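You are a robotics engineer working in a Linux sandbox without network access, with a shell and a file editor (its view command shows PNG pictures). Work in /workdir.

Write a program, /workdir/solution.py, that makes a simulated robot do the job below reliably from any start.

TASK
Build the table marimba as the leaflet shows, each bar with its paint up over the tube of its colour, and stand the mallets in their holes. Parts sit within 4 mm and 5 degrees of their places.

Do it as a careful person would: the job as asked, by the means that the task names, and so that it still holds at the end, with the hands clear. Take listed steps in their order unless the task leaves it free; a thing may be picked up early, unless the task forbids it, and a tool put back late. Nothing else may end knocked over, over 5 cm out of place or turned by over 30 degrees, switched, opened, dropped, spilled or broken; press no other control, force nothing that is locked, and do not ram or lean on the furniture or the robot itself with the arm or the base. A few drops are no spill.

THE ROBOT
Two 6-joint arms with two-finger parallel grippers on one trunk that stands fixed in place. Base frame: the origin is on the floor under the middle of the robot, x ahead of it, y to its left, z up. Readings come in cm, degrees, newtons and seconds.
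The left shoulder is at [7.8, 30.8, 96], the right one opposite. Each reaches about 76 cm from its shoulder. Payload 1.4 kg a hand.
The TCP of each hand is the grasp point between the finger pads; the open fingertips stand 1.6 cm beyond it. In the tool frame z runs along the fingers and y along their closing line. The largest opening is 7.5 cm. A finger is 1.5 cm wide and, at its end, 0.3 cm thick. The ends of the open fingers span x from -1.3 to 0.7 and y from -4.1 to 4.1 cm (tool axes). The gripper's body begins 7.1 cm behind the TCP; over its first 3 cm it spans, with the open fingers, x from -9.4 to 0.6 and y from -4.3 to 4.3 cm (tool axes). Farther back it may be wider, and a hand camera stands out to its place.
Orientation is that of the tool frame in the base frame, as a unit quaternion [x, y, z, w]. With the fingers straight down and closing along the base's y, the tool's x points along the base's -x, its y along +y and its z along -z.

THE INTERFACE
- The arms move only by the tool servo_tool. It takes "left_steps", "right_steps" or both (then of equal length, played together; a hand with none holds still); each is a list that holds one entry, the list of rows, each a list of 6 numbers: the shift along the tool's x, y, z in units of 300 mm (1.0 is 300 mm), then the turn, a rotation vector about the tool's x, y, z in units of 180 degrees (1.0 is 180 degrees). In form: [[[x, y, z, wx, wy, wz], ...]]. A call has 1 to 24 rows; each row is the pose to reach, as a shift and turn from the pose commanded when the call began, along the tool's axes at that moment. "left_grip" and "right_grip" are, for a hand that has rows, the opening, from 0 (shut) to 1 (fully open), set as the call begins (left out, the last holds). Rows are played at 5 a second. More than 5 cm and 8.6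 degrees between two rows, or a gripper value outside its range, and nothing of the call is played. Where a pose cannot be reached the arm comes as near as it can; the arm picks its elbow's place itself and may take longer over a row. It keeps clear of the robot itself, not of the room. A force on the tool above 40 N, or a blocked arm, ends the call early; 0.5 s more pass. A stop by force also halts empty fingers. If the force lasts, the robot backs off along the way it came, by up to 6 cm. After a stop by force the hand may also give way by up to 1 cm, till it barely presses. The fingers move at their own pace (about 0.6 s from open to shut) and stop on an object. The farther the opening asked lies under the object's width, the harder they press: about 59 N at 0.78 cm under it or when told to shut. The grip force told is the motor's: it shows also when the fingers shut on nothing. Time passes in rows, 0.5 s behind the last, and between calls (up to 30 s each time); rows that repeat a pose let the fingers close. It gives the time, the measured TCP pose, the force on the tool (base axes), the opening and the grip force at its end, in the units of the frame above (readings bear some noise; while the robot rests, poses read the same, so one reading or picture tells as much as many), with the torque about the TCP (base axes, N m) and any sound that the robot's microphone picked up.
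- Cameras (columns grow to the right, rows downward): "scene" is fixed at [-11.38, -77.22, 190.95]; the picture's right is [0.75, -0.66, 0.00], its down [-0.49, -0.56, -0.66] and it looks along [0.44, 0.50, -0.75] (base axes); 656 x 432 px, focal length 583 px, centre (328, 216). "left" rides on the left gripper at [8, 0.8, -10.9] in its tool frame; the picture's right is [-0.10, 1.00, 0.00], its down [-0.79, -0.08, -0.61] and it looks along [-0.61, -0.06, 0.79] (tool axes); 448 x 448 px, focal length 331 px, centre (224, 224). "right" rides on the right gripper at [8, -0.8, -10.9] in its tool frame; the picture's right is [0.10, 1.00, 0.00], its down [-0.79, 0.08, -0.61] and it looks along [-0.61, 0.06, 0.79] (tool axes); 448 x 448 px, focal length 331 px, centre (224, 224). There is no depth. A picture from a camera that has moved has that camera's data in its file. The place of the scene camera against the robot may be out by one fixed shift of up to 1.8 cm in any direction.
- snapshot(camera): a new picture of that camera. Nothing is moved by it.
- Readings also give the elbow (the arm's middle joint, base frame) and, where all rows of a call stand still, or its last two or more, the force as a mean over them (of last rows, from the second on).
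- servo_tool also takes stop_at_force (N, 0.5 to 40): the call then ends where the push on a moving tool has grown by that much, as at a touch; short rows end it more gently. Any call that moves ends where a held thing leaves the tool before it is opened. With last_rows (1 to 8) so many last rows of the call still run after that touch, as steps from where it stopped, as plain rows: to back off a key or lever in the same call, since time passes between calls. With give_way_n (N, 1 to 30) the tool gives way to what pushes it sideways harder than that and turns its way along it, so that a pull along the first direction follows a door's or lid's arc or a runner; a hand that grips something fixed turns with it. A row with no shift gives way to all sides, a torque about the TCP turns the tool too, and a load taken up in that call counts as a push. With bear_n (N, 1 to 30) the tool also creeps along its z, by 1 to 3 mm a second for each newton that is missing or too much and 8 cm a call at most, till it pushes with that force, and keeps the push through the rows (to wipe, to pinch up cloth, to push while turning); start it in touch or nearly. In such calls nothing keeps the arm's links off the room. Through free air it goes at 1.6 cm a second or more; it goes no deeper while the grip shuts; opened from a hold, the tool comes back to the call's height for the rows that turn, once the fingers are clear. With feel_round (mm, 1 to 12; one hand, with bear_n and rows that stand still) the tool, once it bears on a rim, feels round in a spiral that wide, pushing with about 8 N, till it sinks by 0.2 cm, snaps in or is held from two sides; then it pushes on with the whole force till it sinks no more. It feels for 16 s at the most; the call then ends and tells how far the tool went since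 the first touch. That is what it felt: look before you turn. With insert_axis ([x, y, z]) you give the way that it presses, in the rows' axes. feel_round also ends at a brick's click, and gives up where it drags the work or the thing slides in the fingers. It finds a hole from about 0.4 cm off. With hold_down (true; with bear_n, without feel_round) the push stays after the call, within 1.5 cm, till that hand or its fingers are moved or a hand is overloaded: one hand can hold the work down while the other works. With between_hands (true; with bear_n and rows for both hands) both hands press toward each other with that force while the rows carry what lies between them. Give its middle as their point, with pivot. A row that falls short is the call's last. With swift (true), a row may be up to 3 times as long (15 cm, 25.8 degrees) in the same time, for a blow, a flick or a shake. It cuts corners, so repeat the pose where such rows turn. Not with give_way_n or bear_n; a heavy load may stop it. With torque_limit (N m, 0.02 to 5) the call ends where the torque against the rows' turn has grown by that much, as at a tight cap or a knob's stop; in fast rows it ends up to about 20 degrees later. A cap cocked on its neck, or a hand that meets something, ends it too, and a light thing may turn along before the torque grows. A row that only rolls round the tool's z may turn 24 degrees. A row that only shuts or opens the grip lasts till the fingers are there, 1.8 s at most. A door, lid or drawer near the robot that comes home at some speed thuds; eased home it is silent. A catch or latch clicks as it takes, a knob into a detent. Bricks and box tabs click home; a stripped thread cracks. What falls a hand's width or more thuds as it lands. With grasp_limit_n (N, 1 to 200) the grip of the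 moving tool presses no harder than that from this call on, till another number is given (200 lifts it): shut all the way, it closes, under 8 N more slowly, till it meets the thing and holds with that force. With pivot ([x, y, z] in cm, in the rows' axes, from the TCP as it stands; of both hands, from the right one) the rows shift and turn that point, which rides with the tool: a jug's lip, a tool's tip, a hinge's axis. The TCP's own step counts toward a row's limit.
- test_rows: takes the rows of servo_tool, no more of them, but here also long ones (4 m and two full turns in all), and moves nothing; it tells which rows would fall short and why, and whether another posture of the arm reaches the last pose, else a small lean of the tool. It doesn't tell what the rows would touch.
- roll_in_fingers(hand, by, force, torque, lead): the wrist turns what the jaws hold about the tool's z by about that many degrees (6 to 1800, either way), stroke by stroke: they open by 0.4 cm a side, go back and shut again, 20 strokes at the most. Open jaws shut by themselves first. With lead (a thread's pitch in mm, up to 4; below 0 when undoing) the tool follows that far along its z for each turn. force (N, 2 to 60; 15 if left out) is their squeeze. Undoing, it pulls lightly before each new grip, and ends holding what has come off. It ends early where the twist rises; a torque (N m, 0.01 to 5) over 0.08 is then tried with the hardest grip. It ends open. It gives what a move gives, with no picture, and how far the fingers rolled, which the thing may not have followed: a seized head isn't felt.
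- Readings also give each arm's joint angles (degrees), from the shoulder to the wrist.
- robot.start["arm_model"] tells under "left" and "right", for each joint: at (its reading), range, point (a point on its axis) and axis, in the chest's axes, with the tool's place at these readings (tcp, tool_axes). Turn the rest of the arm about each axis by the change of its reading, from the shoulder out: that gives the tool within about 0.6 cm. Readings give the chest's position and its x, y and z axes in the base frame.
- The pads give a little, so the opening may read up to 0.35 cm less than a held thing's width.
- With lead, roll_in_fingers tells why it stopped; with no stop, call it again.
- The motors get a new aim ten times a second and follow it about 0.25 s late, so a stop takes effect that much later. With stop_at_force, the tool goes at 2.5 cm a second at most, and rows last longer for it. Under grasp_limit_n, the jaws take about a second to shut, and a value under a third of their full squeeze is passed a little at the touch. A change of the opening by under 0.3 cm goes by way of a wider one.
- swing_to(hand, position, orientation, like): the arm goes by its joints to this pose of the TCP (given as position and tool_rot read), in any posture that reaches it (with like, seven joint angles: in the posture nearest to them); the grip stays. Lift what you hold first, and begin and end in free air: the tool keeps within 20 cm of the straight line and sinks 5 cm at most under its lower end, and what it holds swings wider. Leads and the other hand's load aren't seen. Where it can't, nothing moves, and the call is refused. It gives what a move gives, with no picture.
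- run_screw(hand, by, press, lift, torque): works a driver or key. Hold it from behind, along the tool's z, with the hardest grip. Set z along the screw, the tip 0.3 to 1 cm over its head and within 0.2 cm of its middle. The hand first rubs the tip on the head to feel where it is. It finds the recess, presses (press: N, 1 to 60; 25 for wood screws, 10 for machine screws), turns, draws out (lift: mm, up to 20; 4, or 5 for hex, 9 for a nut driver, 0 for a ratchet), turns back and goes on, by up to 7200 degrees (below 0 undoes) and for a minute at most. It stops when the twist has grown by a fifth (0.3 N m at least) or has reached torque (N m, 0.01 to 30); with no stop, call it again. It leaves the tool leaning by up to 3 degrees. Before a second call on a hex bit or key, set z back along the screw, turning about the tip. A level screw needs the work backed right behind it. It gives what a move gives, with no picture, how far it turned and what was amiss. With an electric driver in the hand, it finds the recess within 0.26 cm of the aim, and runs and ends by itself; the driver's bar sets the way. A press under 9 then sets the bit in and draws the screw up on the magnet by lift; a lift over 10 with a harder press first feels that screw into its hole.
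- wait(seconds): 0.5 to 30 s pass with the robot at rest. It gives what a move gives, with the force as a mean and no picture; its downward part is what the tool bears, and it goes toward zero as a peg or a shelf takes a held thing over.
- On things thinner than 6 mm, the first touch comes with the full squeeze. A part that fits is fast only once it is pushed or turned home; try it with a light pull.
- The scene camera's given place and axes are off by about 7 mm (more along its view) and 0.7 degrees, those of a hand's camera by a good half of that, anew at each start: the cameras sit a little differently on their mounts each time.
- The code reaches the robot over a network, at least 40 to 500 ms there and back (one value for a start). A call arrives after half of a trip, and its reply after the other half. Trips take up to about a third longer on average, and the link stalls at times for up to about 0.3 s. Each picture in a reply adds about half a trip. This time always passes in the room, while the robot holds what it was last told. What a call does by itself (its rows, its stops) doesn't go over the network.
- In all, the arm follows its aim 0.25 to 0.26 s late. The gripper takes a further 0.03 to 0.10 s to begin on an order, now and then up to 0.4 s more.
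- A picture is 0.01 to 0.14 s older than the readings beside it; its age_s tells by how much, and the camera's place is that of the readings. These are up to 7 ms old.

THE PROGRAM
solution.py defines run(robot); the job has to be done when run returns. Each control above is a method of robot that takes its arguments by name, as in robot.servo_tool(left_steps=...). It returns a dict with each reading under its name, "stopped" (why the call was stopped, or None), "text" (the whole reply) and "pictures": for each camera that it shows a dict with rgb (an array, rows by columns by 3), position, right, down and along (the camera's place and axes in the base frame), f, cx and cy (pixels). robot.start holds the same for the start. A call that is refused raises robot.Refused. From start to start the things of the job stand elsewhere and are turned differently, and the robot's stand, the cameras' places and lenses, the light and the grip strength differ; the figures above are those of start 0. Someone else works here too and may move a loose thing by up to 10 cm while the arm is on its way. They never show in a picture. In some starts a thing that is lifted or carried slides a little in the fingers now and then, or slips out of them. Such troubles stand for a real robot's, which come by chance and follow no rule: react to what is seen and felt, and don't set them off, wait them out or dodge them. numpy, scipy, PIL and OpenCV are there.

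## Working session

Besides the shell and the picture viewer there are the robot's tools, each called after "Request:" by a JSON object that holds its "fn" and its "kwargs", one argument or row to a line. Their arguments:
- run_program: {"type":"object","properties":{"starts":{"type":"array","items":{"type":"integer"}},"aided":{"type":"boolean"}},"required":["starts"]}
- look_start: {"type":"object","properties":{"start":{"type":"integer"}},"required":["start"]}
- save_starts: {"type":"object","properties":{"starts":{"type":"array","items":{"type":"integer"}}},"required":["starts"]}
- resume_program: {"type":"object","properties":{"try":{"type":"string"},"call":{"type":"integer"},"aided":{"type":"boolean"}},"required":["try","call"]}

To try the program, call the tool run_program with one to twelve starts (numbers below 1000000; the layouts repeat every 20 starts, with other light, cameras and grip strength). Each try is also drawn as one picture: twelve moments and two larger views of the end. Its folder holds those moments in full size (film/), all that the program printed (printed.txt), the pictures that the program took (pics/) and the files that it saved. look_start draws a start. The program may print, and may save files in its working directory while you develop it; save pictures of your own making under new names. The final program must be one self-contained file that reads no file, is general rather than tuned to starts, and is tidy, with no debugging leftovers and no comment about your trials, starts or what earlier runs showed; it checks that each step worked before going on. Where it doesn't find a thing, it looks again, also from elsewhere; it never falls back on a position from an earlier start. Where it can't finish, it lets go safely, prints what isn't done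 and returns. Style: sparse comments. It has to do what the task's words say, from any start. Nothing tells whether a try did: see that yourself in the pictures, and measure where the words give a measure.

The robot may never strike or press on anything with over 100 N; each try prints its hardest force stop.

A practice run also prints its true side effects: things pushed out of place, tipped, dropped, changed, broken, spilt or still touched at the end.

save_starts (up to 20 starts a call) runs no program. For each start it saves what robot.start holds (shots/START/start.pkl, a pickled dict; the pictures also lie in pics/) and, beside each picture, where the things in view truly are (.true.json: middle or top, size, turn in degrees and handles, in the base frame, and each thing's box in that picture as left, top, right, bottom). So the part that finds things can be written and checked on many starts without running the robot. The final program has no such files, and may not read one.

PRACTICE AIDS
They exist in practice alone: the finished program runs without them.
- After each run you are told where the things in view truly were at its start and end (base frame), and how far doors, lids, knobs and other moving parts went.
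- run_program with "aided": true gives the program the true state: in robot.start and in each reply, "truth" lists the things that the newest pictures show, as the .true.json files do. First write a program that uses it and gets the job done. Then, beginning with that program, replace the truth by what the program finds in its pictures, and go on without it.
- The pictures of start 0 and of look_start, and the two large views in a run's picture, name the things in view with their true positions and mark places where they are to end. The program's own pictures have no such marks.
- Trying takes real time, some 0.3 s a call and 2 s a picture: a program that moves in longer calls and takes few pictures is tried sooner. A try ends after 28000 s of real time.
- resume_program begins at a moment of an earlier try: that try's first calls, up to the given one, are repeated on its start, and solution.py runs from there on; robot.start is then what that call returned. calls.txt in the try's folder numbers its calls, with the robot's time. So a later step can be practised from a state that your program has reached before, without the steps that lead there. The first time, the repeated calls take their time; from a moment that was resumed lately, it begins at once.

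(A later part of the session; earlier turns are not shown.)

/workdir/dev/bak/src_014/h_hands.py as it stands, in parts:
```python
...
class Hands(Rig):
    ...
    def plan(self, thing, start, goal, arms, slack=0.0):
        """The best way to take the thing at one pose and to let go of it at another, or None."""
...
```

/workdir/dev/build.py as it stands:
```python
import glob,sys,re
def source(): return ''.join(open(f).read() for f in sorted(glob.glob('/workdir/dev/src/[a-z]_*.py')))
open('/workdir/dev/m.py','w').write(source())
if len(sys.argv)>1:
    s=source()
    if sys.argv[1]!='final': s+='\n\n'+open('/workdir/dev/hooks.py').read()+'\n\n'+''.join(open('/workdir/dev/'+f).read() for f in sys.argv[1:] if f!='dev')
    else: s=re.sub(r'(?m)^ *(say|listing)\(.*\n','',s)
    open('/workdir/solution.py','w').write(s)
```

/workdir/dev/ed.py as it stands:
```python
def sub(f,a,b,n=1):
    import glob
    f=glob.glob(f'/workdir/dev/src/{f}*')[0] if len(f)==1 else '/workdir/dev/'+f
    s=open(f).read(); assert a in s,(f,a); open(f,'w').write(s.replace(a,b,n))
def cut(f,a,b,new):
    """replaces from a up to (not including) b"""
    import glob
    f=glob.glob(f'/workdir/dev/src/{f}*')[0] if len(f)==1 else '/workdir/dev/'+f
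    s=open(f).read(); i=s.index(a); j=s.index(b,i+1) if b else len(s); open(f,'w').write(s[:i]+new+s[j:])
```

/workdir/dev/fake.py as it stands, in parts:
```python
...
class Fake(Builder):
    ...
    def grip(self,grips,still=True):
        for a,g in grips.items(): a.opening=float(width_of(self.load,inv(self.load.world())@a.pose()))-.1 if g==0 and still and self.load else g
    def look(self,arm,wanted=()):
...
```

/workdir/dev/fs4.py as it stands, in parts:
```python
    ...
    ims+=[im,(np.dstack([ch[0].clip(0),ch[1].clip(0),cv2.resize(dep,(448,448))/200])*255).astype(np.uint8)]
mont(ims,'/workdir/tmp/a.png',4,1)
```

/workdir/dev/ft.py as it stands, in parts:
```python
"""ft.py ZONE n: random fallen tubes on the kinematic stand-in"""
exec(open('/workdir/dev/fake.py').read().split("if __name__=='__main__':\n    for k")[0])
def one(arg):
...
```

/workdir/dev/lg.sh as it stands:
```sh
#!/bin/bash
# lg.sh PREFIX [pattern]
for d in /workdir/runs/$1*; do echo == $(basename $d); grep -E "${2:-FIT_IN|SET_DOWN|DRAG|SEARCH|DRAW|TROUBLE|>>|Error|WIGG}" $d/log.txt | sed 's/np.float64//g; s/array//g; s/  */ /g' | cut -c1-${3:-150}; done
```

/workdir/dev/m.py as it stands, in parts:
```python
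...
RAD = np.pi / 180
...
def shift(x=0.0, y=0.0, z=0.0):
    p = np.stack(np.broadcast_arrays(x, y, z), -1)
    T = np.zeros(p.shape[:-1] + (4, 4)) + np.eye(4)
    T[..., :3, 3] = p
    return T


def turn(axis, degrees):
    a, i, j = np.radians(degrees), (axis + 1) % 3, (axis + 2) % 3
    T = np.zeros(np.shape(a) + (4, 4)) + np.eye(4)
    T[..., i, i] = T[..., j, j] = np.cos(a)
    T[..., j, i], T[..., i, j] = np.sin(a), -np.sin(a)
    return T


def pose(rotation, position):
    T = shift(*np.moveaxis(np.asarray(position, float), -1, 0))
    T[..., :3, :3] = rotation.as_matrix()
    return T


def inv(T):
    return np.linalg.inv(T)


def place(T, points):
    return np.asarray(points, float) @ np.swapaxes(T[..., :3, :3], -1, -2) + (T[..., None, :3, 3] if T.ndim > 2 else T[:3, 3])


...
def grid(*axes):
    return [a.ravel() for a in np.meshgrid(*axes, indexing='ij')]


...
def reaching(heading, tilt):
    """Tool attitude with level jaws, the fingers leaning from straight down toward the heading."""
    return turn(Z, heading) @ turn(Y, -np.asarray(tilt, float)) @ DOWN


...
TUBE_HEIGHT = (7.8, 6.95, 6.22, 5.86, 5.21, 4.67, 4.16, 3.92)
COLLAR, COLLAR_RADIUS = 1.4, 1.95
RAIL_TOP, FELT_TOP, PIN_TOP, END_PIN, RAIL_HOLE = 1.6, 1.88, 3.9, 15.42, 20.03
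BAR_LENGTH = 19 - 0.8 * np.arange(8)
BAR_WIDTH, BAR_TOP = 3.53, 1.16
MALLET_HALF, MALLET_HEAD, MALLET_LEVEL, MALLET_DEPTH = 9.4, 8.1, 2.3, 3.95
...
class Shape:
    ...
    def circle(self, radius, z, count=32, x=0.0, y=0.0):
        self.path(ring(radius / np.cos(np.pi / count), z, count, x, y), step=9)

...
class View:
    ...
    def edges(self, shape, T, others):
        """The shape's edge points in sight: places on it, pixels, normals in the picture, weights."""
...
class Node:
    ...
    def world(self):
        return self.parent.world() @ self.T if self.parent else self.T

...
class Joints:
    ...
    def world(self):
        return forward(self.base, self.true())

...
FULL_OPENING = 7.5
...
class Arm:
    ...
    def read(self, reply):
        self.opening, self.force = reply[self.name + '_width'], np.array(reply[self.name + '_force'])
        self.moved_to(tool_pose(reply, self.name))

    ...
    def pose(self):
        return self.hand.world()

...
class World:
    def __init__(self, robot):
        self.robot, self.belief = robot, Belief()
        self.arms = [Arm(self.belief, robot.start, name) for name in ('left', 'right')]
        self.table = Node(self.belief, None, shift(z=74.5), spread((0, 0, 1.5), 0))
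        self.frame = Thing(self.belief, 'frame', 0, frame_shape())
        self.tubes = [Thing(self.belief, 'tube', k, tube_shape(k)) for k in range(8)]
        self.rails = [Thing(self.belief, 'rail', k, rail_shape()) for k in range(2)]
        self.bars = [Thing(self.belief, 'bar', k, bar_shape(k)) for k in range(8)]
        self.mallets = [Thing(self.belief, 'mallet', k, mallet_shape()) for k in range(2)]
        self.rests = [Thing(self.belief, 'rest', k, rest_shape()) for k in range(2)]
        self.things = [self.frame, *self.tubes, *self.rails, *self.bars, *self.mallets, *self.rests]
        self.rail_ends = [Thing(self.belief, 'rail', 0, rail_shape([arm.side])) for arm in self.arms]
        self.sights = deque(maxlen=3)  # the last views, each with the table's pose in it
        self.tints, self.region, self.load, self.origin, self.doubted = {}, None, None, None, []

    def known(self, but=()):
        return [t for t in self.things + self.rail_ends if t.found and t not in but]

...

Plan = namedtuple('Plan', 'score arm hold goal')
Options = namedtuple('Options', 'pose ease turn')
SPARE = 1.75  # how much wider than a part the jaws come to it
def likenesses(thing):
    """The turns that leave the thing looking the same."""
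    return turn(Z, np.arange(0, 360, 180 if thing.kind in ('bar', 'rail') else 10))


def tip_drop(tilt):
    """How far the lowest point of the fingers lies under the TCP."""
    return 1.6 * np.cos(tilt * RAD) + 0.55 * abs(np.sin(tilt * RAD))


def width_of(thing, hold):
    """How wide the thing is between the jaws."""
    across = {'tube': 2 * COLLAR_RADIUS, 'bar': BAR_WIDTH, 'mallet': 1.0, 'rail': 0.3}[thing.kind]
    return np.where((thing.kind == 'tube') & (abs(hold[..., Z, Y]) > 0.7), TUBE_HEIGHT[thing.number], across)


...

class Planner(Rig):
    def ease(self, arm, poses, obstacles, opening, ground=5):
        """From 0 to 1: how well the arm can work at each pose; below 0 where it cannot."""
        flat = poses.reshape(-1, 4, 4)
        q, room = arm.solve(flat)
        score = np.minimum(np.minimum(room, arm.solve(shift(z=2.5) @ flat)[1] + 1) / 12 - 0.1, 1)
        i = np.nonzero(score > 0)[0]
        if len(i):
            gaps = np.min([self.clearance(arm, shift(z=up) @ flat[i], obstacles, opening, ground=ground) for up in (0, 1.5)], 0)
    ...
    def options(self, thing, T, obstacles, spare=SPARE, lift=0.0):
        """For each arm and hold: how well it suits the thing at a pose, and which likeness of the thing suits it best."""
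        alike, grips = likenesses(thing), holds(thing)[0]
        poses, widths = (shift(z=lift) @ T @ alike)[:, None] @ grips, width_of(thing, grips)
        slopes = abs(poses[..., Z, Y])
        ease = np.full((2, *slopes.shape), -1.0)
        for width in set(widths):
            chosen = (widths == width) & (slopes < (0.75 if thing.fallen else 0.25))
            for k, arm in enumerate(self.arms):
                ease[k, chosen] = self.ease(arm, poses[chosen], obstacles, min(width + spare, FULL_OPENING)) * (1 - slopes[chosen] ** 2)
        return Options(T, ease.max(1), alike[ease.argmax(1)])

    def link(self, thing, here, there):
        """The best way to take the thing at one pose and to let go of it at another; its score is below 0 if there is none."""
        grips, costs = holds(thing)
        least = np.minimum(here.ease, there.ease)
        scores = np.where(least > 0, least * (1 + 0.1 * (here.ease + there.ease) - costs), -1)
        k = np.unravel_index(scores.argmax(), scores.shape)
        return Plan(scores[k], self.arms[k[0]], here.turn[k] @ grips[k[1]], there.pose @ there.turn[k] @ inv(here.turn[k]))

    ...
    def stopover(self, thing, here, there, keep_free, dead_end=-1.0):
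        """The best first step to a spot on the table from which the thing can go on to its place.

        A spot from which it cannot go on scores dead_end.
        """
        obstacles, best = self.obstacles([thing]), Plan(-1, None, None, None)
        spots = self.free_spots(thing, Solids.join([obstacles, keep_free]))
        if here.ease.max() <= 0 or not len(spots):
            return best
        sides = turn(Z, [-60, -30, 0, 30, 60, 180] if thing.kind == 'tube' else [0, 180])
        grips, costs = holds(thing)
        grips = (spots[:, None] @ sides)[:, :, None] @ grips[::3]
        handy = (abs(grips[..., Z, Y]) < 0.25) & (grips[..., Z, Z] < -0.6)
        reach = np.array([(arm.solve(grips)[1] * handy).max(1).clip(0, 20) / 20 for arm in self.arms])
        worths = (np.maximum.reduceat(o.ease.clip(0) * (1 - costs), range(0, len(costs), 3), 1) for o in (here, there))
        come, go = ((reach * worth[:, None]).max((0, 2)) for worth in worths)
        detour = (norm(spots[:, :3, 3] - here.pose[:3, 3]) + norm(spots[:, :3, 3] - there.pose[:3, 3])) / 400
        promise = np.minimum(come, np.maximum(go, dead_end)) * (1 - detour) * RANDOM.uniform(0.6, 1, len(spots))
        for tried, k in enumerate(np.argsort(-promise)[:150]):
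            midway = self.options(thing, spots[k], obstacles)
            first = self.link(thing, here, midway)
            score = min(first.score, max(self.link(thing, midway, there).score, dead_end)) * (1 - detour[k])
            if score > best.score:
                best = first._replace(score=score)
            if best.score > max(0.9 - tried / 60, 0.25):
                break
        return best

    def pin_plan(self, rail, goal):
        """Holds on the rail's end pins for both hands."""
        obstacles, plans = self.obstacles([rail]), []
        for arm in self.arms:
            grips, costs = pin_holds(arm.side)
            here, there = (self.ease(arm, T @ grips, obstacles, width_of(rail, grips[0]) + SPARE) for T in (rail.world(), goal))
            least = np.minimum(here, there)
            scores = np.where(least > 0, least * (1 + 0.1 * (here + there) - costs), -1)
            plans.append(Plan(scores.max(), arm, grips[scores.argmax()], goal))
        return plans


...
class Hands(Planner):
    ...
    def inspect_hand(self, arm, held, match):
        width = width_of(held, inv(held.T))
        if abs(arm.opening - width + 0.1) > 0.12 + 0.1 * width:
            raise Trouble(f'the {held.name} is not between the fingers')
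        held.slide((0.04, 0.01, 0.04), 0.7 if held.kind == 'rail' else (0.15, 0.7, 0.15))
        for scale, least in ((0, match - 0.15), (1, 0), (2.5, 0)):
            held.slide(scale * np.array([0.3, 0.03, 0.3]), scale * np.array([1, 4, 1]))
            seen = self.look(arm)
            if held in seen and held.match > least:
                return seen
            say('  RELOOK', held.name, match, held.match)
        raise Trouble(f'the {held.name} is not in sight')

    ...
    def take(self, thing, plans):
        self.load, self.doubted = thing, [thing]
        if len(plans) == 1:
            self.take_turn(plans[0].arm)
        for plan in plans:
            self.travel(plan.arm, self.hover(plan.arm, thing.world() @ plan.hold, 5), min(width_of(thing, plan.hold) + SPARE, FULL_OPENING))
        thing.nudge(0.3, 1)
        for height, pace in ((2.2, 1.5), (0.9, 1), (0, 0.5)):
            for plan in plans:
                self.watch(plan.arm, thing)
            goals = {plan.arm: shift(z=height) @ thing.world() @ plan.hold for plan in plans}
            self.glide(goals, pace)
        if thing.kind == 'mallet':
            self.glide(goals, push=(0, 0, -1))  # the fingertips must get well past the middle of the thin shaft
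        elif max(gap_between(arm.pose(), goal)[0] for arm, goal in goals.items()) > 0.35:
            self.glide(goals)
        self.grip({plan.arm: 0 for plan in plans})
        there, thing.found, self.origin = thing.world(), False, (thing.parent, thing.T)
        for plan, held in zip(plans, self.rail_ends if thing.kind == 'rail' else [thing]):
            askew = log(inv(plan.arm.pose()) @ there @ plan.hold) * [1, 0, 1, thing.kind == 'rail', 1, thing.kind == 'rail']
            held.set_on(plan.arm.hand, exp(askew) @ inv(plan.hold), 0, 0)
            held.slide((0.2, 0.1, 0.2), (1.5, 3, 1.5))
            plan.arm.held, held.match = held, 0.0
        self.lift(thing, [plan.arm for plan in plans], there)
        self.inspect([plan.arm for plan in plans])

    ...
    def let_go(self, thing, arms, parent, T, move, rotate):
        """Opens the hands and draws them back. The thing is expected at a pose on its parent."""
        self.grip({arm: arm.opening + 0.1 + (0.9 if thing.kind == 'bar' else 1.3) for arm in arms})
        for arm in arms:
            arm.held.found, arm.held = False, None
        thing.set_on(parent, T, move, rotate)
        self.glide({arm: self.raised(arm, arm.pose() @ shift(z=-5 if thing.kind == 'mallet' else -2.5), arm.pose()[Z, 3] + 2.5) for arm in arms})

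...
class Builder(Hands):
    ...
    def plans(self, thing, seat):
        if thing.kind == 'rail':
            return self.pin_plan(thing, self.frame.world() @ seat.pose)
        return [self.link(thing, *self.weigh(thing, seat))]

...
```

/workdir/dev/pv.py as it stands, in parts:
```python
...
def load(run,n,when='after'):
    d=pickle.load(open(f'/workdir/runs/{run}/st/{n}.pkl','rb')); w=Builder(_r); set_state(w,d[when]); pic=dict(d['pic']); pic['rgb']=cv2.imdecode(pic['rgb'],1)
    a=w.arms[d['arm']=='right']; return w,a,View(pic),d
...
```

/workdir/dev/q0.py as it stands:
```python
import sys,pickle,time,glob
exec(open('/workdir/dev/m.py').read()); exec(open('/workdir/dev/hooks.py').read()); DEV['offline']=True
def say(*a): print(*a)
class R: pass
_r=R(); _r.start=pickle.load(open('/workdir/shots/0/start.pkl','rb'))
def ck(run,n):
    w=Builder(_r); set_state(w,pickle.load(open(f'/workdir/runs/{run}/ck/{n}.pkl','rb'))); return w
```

```bash
cd /workdir/dev; cat > e_.py <<'EOF'
from ed import *
sub('h',"Plan = namedtuple('Plan', 'score arm hold goal')","Holds = namedtuple('Holds', 'poses costs widths')\nPlan = namedtuple('Plan', 'score arm hold width goal', defaults=[None] * 4)")
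cut('h',"def width_of(","class Planner",'''def tube_holds(k, fallen):
    top, tilt = TUBE_HEIGHT[k], np.r_[0:63:4.0, 68:181:8.0, -172:0:8.0]
    on_collar = (shift(z=top - 0.9 + 0.3 * np.cos(tilt * RAD)) @ reaching(0, tilt) @ shift(z=-0.9),
                 np.minimum(abs(tilt - 25) / 100 + 0.15 * (tilt < 0), 0.5), np.full(len(tilt), 2 * COLLAR_RADIUS))
    on_body = shift(z=1.1) @ reaching(0, np.arange(124, 261, 8)) @ shift(z=-0.9), np.full(18, 0.6), np.full(18, 3.38 - 0.1 * k)
    roll, short = grid([90, -90], [0, 0.4, 0.8])
    on_ends = shift(z=top / 2) @ turn(Y, 90) @ turn(Z, roll) @ shift(z=-short), 0.4 + short / 4, np.full(6, top)
    kinds = [on_ends] * (fallen and top < FULL_OPENING - 0.5) + [on_body] * fallen + [on_collar]
    return Holds(*map(np.concatenate, zip(*kinds)))


def holds(thing):
    """Hand poses in the thing's frame, what speaks against each, and how wide the thing is between the jaws."""
    if thing.kind == 'tube':
        return tube_holds(thing.number, thing.fallen)
    if thing.kind == 'bar':
        tilt, back = grid(np.arange(0, 51, 5.0), np.arange(0, BAR_LENGTH[thing.number] / 2 - 2, 1.25))
        return Holds(shift(-back, 0, 0.2 + tip_drop(tilt)) @ reaching(0, tilt), abs(tilt - 25) / 100 + back / 25, np.full(len(tilt), BAR_WIDTH))
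    tilt, low, short = grid(np.arange(64, 96, 5.0), [0, 1.5, 3, 3.6], [0.5, 1.15])
    blind = MALLET_HALF - low > 7  # the hand's camera does not see the tip
    costs = (tilt - 64) / 120 + 0.45 * blind + (low > 3) / 20 + 0.3 * (short > 1)
    return Holds(shift(z=-low) @ reaching(0, tilt) @ shift(z=-short), costs, np.full(len(tilt), 1.0))


def pin_holds(side):
    heading, tilt = grid(np.arange(-45, 46, 7.5), np.arange(16, 68, 3.0))
    on_pin = shift(0, side * END_PIN, FELT_TOP + 0.3 + tip_drop(tilt)) @ turn(Z, heading) @ shift(-0.8 * np.sin(tilt * RAD))
    return Holds(on_pin @ reaching(0, tilt), abs(tilt - 30) / 150 + abs(heading) / 300, 0.3)


''')
sub('h',"alike, grips = likenesses(thing), holds(thing)[0]","alike, (grips, _, widths) = likenesses(thing), holds(thing)")
sub('h',"poses, widths = (shift(z=lift) @ T @ alike)[:, None] @ grips, width_of(thing, grips)","poses = (shift(z=lift) @ T @ alike)[:, None] @ grips")
sub('h',"        grips, costs = holds(thing)\n        least","        grips, costs, widths = holds(thing)\n        least")
sub('h',"here.turn[k] @ grips[k[1]], there","here.turn[k] @ grips[k[1]], widths[k[1]], there")
sub('h',"grips, costs = holds(thing)","grips, costs, _ = holds(thing)")
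sub('h',"Plan(-1, None, None, None)","Plan(-1)"); sub('i',"Plan(-1, None, None, None)","Plan(-1)")
sub('h',"grips, costs = pin_holds","grips, costs, width = pin_holds")
sub('h',"width_of(rail, grips[0]) + SPARE","width + SPARE")
sub('h',"grips[scores.argmax()], goal)","grips[scores.argmax()], width, goal)")
sub('h',"        width = width_of(held, inv(held.T))\n","")
sub('h',"abs(arm.opening - width + 0.1) > 0.12 + 0.1 * width:","abs(arm.opening - self.width + 0.1) > 0.12 + 0.1 * self.width:")
sub('h',"self.load, self.doubted = thing, [thing]","self.load, self.width, self.doubted = thing, plans[0].width, [thing]")
sub('h',"min(width_of(thing, plan.hold) + SPARE, FULL_OPENING))","plan.width + SPARE)")
sub('h',"{arm: arm.opening + 0.1 + (0.9","{arm: self.width + (0.9")
sub('f',"self.tints, self.region, self.load, self.origin, self.doubted = {}, None, None, None, []","self.tints, self.region, self.doubted = {}, None, []\n        self.load, self.width, self.origin = None, 0.0, None  # the part in hand, its width there, and where it was taken")
sub('fake.py',"float(width_of(self.load,inv(self.load.world())@a.pose()))-.1","self.width-.1")
EOF
python e_.py; python build.py; time python ft.py front 24
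```

```text
multiprocessing.pool.RemoteTraceback: 
"""
Traceback (most recent call last):
  File "/workdir/dev/ft.py", line 20, in one
    w.advance([(seat,t)])
    ~~~~~~~~~^^^^^^^^^^^^
  File "<string>", line 99, in _a
  File "<string>", line 1823, in advance
  File "<string>", line 1775, in plans
  File "<string>", line 1769, in weigh
  File "<string>", line 1381, in options
  File "<string>", line 1351, in holds
  File "<string>", line 1344, in tube_holds
TypeError: can't multiply sequence by non-int of type 'numpy.bool'
"""

The above exception was the direct cause of the following exception:

Traceback (most recent call last):
  File "/workdir/dev/ft.py", line 28, in <module>
    R=Pool(2).map(one,[(zone,s) for s in range(int(sys.argv[2]))],1); print(zone,'ok',sum(r[0]=='ok' for r in R),len(R))
TypeError: can't multiply sequence by non-int of type 'numpy.bool'

real	2m30.435s
user	4m53.698s
sys	0m2.774s
```

```bash
cd /workdir/dev; ./lg.sh 023_start19 'DRAG|TROUBLE|SET_DOWN|FIT_IN|CHECKPOINT|DROP' 220 | sed -n '/green bar/,$p' | head -30
```

```text
[556 t=835] DRAG green bar at [76.6 25.68 74.32] yaw 105 score 0.06 n 4 push -1.3 tilt 53 q [ 3. 82. 23. 25. -21. -77.] -> [74.77 24.84] 125
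[566 t=857] CHECKPOINT 566 advance
[566 t=857] DRAG green bar at [74.79 25.04 74.37] yaw 118 score 0.06 n 4 push -1.3 tilt 49 q [ 3. 73. 40. 22. -20. -78.] -> [73.21 23.79] 138
[576 t=877] CHECKPOINT 576 advance
[576 t=877] DRAG green bar at [72.86 23.89 74.38] yaw 134 score 0.07 n 4 push -1.3 tilt 41 q [ 3. 73. 32. 34. -5. 24.] -> [71.68 22.26] 154
[589 t=904] CHECKPOINT 589 advance
[589 t=904] TROUBLE no way to mount the green bar
[593 t=911] CHECKPOINT 593 advance
[593 t=911] TROUBLE no way to mount the green bar
[597 t=916] CHECKPOINT 597 advance
[597 t=916] TROUBLE no way to mount the green bar
[601 t=922] CHECKPOINT 601 advance
[601 t=922] TROUBLE no way to mount the green bar
[605 t=927] CHECKPOINT 605 advance
[605 t=927] TROUBLE no way to mount the green bar
[609 t=933] CHECKPOINT 609 advance
[609 t=933] TROUBLE no way to mount the green bar
[613 t=938] CHECKPOINT 613 advance
[613 t=938] TROUBLE no way to mount the green bar
[617 t=943] CHECKPOINT 617 advance
[617 t=943] TROUBLE no way to mount the green bar
[621 t=949] CHECKPOINT 621 advance
[621 t=949] TROUBLE no way to mount the green bar
[625 t=954] CHECKPOINT 625 advance
[625 t=954] TROUBLE no way to mount the green bar
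```

```bash
cd /workdir/dev; cat > e_.py <<'EOF'
from ed import *
sub('h',"    kinds = [on_ends] * (fallen and top < FULL_OPENING - 0.5) + [on_body] * fallen + [on_collar]\n","    kinds = [on_ends, on_body, on_collar][2 if not fallen else 0 if top < FULL_OPENING - 0.5 else 1:]\n")
EOF
python e_.py; python build.py; cat > top.py <<'EOF'
exec(open('/workdir/dev/q0.py').read())
def top(w,extra=()):
    im=np.full((560,880,3),255,np.uint8); P=lambda p:np.c_[440-p[:,1]*8,560-(p[:,0]-25)*8].astype(np.int32)
    for t in w.known():
        for k in range(len(t.shape.skin)//8 if t.kind in('frame',) else 1):
            pts=t.shape.skin if t.kind!='frame' else None
        if t.kind=='frame':
            e=place(t.world(),t.shape.edges[:,0])
            for p in P(e): cv2.circle(im,p.tolist(),0,(0,0,0),-1)
        else:
            cv2.polylines(im,[cv2.convexHull(P(place(t.world(),t.shape.skin)))],True,(200,0,0),1); cv2.putText(im,t.name[:3],P(t.world()[None,:3,3])[0].tolist(),0,.4,(0,0,200))
    for x in range(30,95,10): cv2.putText(im,str(x),(2,int(560-(x-25)*8)),0,.4,(0,120,0))
    for pts in extra: cv2.polylines(im,[P(pts)],False,(0,160,0),1)
    return im
if __name__=='__main__':
    cv2.imwrite('/workdir/tmp/a.png',np.vstack([top(ck(sys.argv[1],n)) for n in sys.argv[2:]]))
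EOF
python top.py 023_start19 556 589; time python ft.py front 24
```

```text
front ok 19 24
   7 blue t (-9,1) yaw 249 lean 84 5s FAIL no way to moun !
   9 purple (-8,-9) yaw 355 lean 80 6s FAIL no way to moun !
   10 white  (-8,-16) yaw 349 lean 80 5s FAIL no way to moun !
   14 purple (-8,-1) yaw 265 lean 80 6s FAIL no way to moun !
   17 purple (-9,10) yaw 359 lean 80 4s FAIL no way to moun !
real	3m22.264s
user	6m31.310s
sys	0m3.348s
```

View /workdir/tmp/a.png

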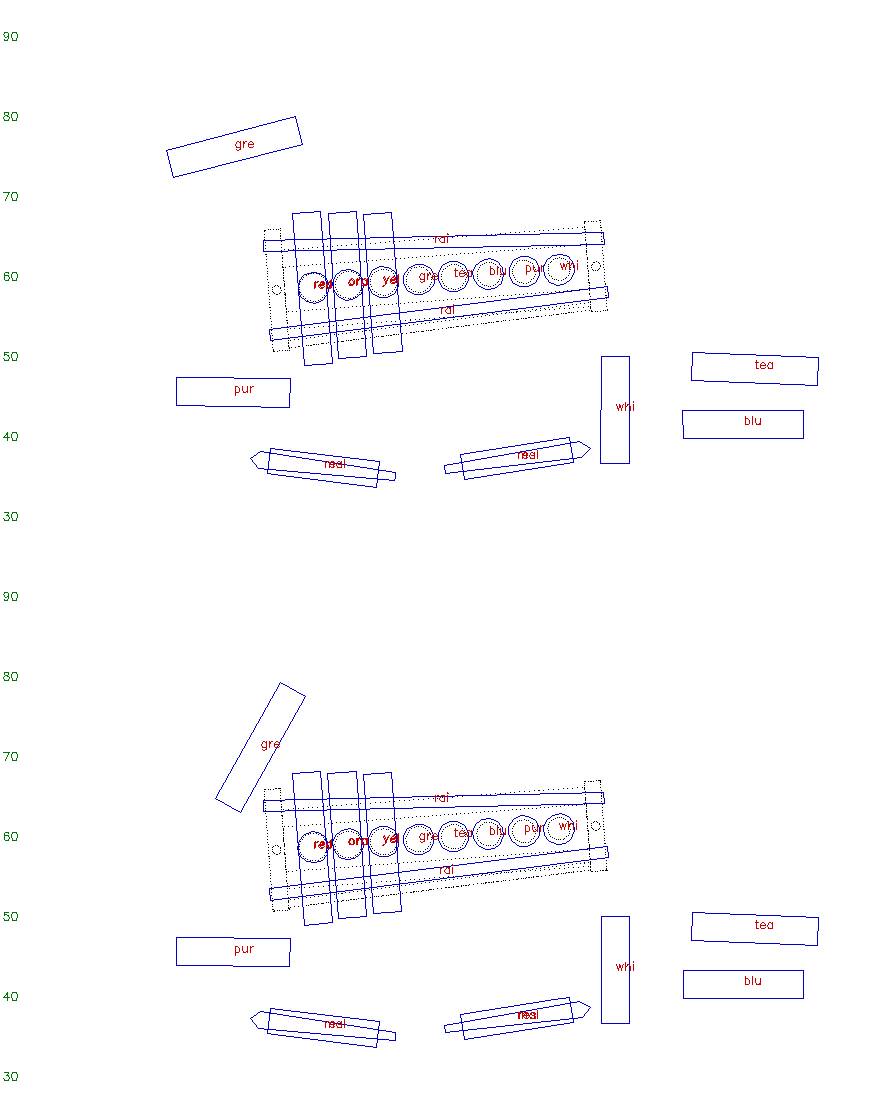

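```bash
cd /workdir/dev; wc -l src/*.py; cat src/i_job.py
```

```text
   134 src/a_geo.py
   257 src/b_shapes.py
   161 src/c_view.py
   115 src/d_belief.py
   102 src/e_arm.py
   288 src/f_world.py
   259 src/g_motion.py
   311 src/h_hands.py
   294 src/i_job.py
  1921 total


# ---------------------------------------------------------------- the job

GOOD = 0.55  # the score of a plan that needs no bettering
PATIENCE = 40
EASY_REACH, NEAR_REACH = 66, 47
DOT = Solids.hull(np.r_[ring(0.1, -0.1, 8), ring(0.1, 0.1, 8)])
MIDDLE = Solids.hull(np.r_[corners(-40, 0, -16, 16, 0), corners(-40, 0, -16, 16, 3)])  # before the frame: where parts change hands
# where a fingertip may work on a bar: how far beyond its far edge, how far from its end, and how well that works
TOUCHES = ((0.9, 2.2, 1), (0.5, 2.2, 0.6), (0.5, 1, 0.4), (0.5, 6, 0.3), (-0.6, 1, 0.05), (-1.5, 1, 0.02))
Stroke = namedtuple('Stroke', 'score arm path passes push')  # the poses of the hand and of the bar, in the bar's frame


def toward(arm, point):
    """The level direction from a point to the arm's shoulder, and the distance."""
    way = (arm.base[:3, 3] - point) * [1, 1, 0]
    return unit(way), norm(way)


class Builder(Hands):
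    def steps(self):
        """The leaflet's steps, each a list of seats with the parts that can fill them."""
        tubes, bars = ([(seat_of(t.kind, t.number), [t]) for t in parts] for parts in (self.tubes, self.bars))
        rails, mallets = ([(seat_of(t.kind, t.number), parts) for t in parts] for parts in (self.rails, self.mallets))
        return tubes[:4], tubes[4:], rails[:1], rails[1:], bars[:4], bars[4:], mallets

    def sits(self, thing, seat):
        if not thing.found or thing.parent is not self.frame:
            return False
        miss = place(thing.T, thing.shape.probes)[:, None] - place(seat.pose, thing.shape.probes)
        miss[..., Z] = np.maximum(miss[..., Z], -miss[..., Z] / 3)  # a part cannot sink in too far
        return norm(miss / [0.6, 0.6, 0.35]).min(0).max() < 1 and lean_of(thing.T) < 4.5

    def open_seats(self, step):
        """The seats of a step that are still empty, each with a part for it."""
        return [(seat, thing) for seat, parts in step if not any(self.sits(t, seat) for t in parts)
                for thing in parts if not any(self.sits(thing, s) for s, _ in sum(self.steps(), []))]

    def draw_in(self):
        """Draws an end of the frame nearer if the far rail's place would be hard to reach."""
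        for arm in self.arms:
            excess = toward(arm, place(self.frame.world() @ seat_of('rail', 0).pose, [0, arm.side * END_PIN, 0]))[1] - EASY_REACH
            if excess < 1.5:
                continue
            hold = shift(-4 - 0.4 * arm.side, BOARD_Y * arm.side, BOARD_TOP - 0.8 + tip_drop(40)) @ reaching(0, 40)
            self.doubted = [self.frame]
            self.take_turn(arm)
            self.travel(arm, shift(z=3.5) @ self.frame.world() @ hold, 4.0)
            for height in (1.5, 0):
                self.watch(arm, self.frame)
                self.glide({arm: shift(z=height) @ self.frame.world() @ hold}, 0.7)
            self.grip({arm: 0})
            pivot = shift(0, -BOARD_Y * arm.side)
            swing = pivot @ turn(Z, arm.side * min(1.2 * excess + 0.5, 6.5) / (2 * BOARD_Y) / RAD) @ inv(pivot)
            self.glide({arm: self.frame.world() @ swing @ hold}, 0.5)
            self.grip({arm: 4.0})
            self.frame.T = self.frame.T @ swing
            self.frame.nudge(1, 2.5)
            self.glide({arm: shift(z=4) @ arm.pose()})
            self.search(self.frame)

    def nearest_arm(self, thing):
        return min(self.arms, key=lambda arm: toward(arm, thing.world()[:3, 3])[1])

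    def lanes(self, but):
        """The room that the bars on the table need to be dragged to within easy reach."""
        rooms = []
        for bar in self.loose_parts():
            way, distance = toward(self.nearest_arm(bar), bar.world()[:3, 3])
            if bar.kind == 'bar' and bar is not but:
                rooms += [bar.shape.fences.moved(shift(*way * d) @ bar.world()) for d in np.arange(min(distance - NEAR_REACH, 15), 0, -4)]
        return Solids.join(rooms)

    def loose_parts(self):
        return [t for t in self.known() if t.parent is self.table and t.kind in ('bar', 'tube')]

    def nearer_parts(self, bar, arm):
        """The loose parts between the bar and the arm, the nearest first."""
        parts = sorted(self.loose_parts(), key=lambda t: toward(arm, t.world()[:3, 3])[1])
        return parts[:parts.index(bar)]

    def swings(self, bar, arm):
        """Ways to turn the bar about one end, each as the poses that it passes, the side that leads, and its worth."""
        fixtures, pivot = self.obstacles(self.loose_parts()), shift(x=-0.35 * BAR_LENGTH[bar.number])
        for T in bar.world() @ likenesses(bar):
            side = np.sign(toward(arm, T[:3, 3])[0] @ T[:3, Y])
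            for angle in (20, 35, 50, 65, 80):
                poses = T @ pivot @ turn(Z, side * np.linspace(0, angle, 2 + angle // 10)) @ inv(pivot)
                if fixtures.distance(place(poses[1:], bar.shape.edges[::4, 0]), 0).min() < 0.8:
                    break
                if toward(arm, poses[-1, :3, 3])[1] < toward(arm, T[:3, 3])[1] - 0.5:
                    ease = np.sort(self.options(bar, poses[-1], fixtures).ease.max(0))[-12]
                    yield poses, side, 0.3 + max(ease, 0) - angle / 400

    def stroke(self, bar):
        """The best swing of the bar that shut fingertips can give it: behind its far edge, or else pressed on its top."""
        arm, best = self.nearest_arm(bar), Stroke(0, None, None, None, None)
        obstacles, way = self.obstacles([bar, *self.nearer_parts(bar, arm)]), toward(arm, bar.world()[:3, 3])[0]
        heading, tilt, roll = grid([-20, 0, 20], np.arange(25, 66, 4), np.arange(-90, 91, 30))
        hands = reaching(np.arctan2(-way[Y], -way[X]) / RAD + heading, tilt) @ turn(Z, roll)
        tips = place(hands, np.r_[FINGER[2:5], FINGER[2:5] * [1, -1, 1]])
        hands = shift(*-tips[np.arange(len(tips)), tips[..., Z].argmin(1)].T) @ hands
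        centres, radii = arm.balls(hands, 0)
        costs = abs(roll) / 600 + abs(tilt - 30) / 150 + 0.25 * ((centres[..., Z] - radii)[:, radii > 0].min(1) < BAR_TOP)
        for poses, side, worth in self.swings(bar, arm):
            for beyond, inset, share in TOUCHES[:None if len(poses) < 5 else 3]:
                tip = [BAR_LENGTH[bar.number] / 2 - inset, -side * (BAR_WIDTH / 2 + beyond), 0.5 if beyond > 0 else BAR_TOP]
                points = place(poses, [tip])
                paths = shift(*np.moveaxis(points, -1, 0)) @ hands
                ease = self.ease(arm, paths[[0, len(paths) // 2, -1]], obstacles, 0, ground=1.5).min(0)
                scores = share * worth * np.minimum(ease, 0.3) * (1 - costs)
                if scores.max() > best.score:
                    push = (0, 0, -1.3) if beyond > 0 else 2.4 * unit(points[-1, 0] - points[0, 0]) - [0, 0, 4]
                    best = Stroke(scores.max(), arm, inv(bar.world()) @ paths[:, scores.argmax()], inv(bar.world()) @ poses, push)
        return best

    def room_for(self, bar, stroke):
        """The room near the table that the bar and the hand's body pass in a stroke."""
        centres, radii = stroke.arm.balls(bar.world() @ stroke.path, 0)
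        i, k = np.nonzero((radii > 0) & (centres[..., Z] - radii < self.table.T[Z, 3] + BAR_TOP + 0.3))
        return Solids.join([bar.shape.fences.moved(T) for T in bar.world() @ stroke.passes[1:]]
                           + [DOT.moved(shift(*centre), radius - 0.7) for centre, radius in zip(centres[i, k], radii[k])])

    def drag(self, bar, stroke):
        arm, self.doubted = stroke.arm, [bar]
        self.take_turn(arm)
        self.travel(arm, self.hover(arm, bar.world() @ stroke.path[0], 3.5), 0)
        bar.nudge(0.3, 1)
        for height in (1.4, 0):
            self.watch(arm, bar)
            self.glide({arm: shift(z=height) @ bar.world() @ stroke.path[0]}, 0.6)
        path = bar.world() @ stroke.path
        self.glide({arm: path[0]}, push=np.multiply(stroke.push, [0, 0, 1]))
        self.glide({arm: path[1:]}, 1, stroke.push)
        self.glide({arm: [path[-1], self.hover(arm, path[-1], 4)]})
        bar.T, bar.found = bar.T @ stroke.passes[-1], False
        self.search(bar)

    def weigh(self, thing, seat):
        obstacles = self.obstacles([thing])
        return (self.options(thing, thing.world(), obstacles),
                self.options(thing, self.frame.world() @ seat.pose, obstacles, 0.3, seat.release))

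    def plans(self, thing, seat):
        if thing.kind == 'rail':
            return self.pin_plan(thing, self.frame.world() @ seat.pose)
        return [self.link(thing, *self.weigh(thing, seat))]

    def work_closer(self, bar, keep_free):
        """Swings the bar, or first clears a part out of its way; False if neither can be done."""
        stroke = self.stroke(bar)
        if not stroke.arm:
            return False
        room = self.room_for(bar, stroke)
        for part in self.nearer_parts(bar, stroke.arm):
            if room.distance(place(part.world(), part.shape.edges[::2, 0])[None], 0)[0] < 0.8:
                if self.shift_toward(part, seat_of(part.kind, part.number), 0, [room, *keep_free]):
                    return True
        self.drag(bar, stroke)
        return True

    def shift_toward(self, thing, seat, least, keep_free=()):
        """One step on the table that makes the thing easier to mount than a score; False if there is none."""
        here, there = self.weigh(thing, seat)
        if least > there.ease.max():
            return False
        plan, taken = Plan(-1), Solids.join([self.lanes(thing), *keep_free])
        if keep_free:
            plan = self.stopover(thing, here, there, Solids.join([taken, MIDDLE.moved(self.frame.world())]), 0.5)
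        if plan.score < 0.1:
            plan = self.stopover(thing, here, there, taken)
        if plan.score <= 0 and thing.fallen:
            plan = self.stopover(thing, here, there, Solids(), 0.3)
        awkward = plan.score < 0.3 and here.ease.max() < 0.6 or max(plan.score, least) <= 0
        if awkward and thing.kind == 'bar' and thing.parent is self.table and not thing.fallen and self.work_closer(thing, keep_free):
            return True
        if plan.score > least:
            self.set_down(thing, plan)
        return plan.score > least

    def advance(self, jobs):
        """Does the easiest thing that brings a part nearer to its seat. Fallen parts come first, as they may lie on others."""
        self.doubted, due = [], [thing for _, thing in jobs]
        for thing in [self.frame] + due:
            if not thing.found:
                self.search(thing)
            elif thing.parent is self.frame and not thing.fallen:
                thing.fallen = True
                return self.confirm(thing)
        if not any(rail.parent is self.frame for rail in self.rails):
            self.draw_in()
        for thing in self.loose_parts():
            if thing.fallen and thing not in due and self.shift_toward(thing, seat_of(thing.kind, thing.number), 0):
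                return
        choices = [(self.plans(thing, seat), seat, thing) for seat, thing in jobs]
        choices = [(min(p.score for p in plans), plans, seat, thing) for plans, seat, thing in choices]
        for score, plans, seat, thing in sorted(choices, key=lambda c: c[3].world()[X, 3] / 200 - max(c[0], 0) - 2 * c[3].fallen):
            if score < GOOD and thing.kind != 'rail' and self.shift_toward(thing, seat, max(score + 0.15, 0)):
                return
            if score > 0:
                return self.fit_in(thing, plans, seat)
        self.doubted = due[:1]
        raise Trouble(f'no way to mount the {due[0].name}')

    def under(self, arm):
        """The pose on the table at which the arm's load would rest if lowered straight down."""
        T = inv(self.table.world()) @ arm.held.world()
        x, y, z = place(T, np.r_[arm.held.shape.spots, arm.held.shape.skin]).T
        return shift(z=(self.relief([arm.held, *self.rail_ends])(x, y) - z).max()) @ T

    def recover(self):
        """Gets the hands empty and clear, and looks again for what is in doubt."""
        thing = self.load
        for arm in self.arms:
            if arm.held and arm.opening < 0.12:
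                thing.parent, thing.T, thing.fallen = self.table, self.under(arm), True
                arm.held.found, arm.held = False, None
        holding = [arm for arm in self.arms if arm.held]
        for arm in self.arms:
            if not arm.held and arm.pose()[Z, 3] < 98:
                self.grip({arm: arm.opening + 1})
                self.glide({arm: self.raised(arm, arm.pose(), arm.pose()[Z, 3] + 3)})
        if holding:
            self.lift(thing, holding, holding[0].held.world())
            self.carry(holding, self.origin[0].world() @ self.origin[1])
            self.lay(thing, holding, *self.origin)
        while self.doubted:
            self.search(self.doubted[-1])
            self.doubted.pop()

    def look_over(self):
        """Looks at the marimba from both ends. A part that is not seen in its place is looked for."""
        parts, self.doubted = self.bars + self.mallets, []
        for side in (-1, 1):
            seen = self.peek(place(self.frame.world(), [0, 12 * side, 18]), 36, [])
            parts = [thing for thing in parts if thing not in seen or thing.match < 0.5]
        for thing in parts:
            say('UNSEEN', thing.name, thing.match)
            thing.fallen = True
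            self.search(thing)

    def jobs(self):
        return next(filter(None, map(self.open_seats, self.steps())), [])

    def undone(self):
        return list(dict.fromkeys(thing for step in self.steps() for _, thing in self.open_seats(step)))

    def work(self):
        """Goes through the leaflet. After a trouble it tries again, for as long as the job gets on."""
        patience, fewest, trouble = PATIENCE, len(self.undone()), None
        while patience > 0:
            try:
                if trouble:
                    self.recover()
                    trouble = None
                if not self.jobs():
                    self.look_over()
                if not self.jobs():
                    return
                self.advance(self.jobs())
            except Trouble as new:
                trouble = new
            patience -= 20 if isinstance(trouble, Lost) else 4 if trouble else 1
            if len(self.undone()) < fewest:
                patience, fewest = PATIENCE, len(self.undone())
        raise trouble or Trouble('the job does not get on')

    def build(self):
        self.survey()
        self.region = ConvexHull(np.concatenate([place(t.world(), t.shape.skin)[:, :2] for t in self.known()])).equations
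        listing(self)
        self.work()

    def finish(self):
        """Puts down what is still held, and takes the hands clear."""
        holding = [arm for arm in self.arms if arm.held]
        if holding:
            with suppress(Trouble):
                self.lay(self.load, holding, self.table, self.under(holding[0]))
        for arm in self.arms:
            with suppress(Trouble):
                self.park(arm)


def run(robot):
    builder = Builder(robot)
    try:
        builder.build()
    except (Trouble, robot.Refused) as trouble:
        print('Stopped:', trouble)
    builder.finish()
    left = [thing.name for thing in builder.undone()]
    print('Not in place: ' + ', '.join(left) if left else 'The marimba is built.')
```

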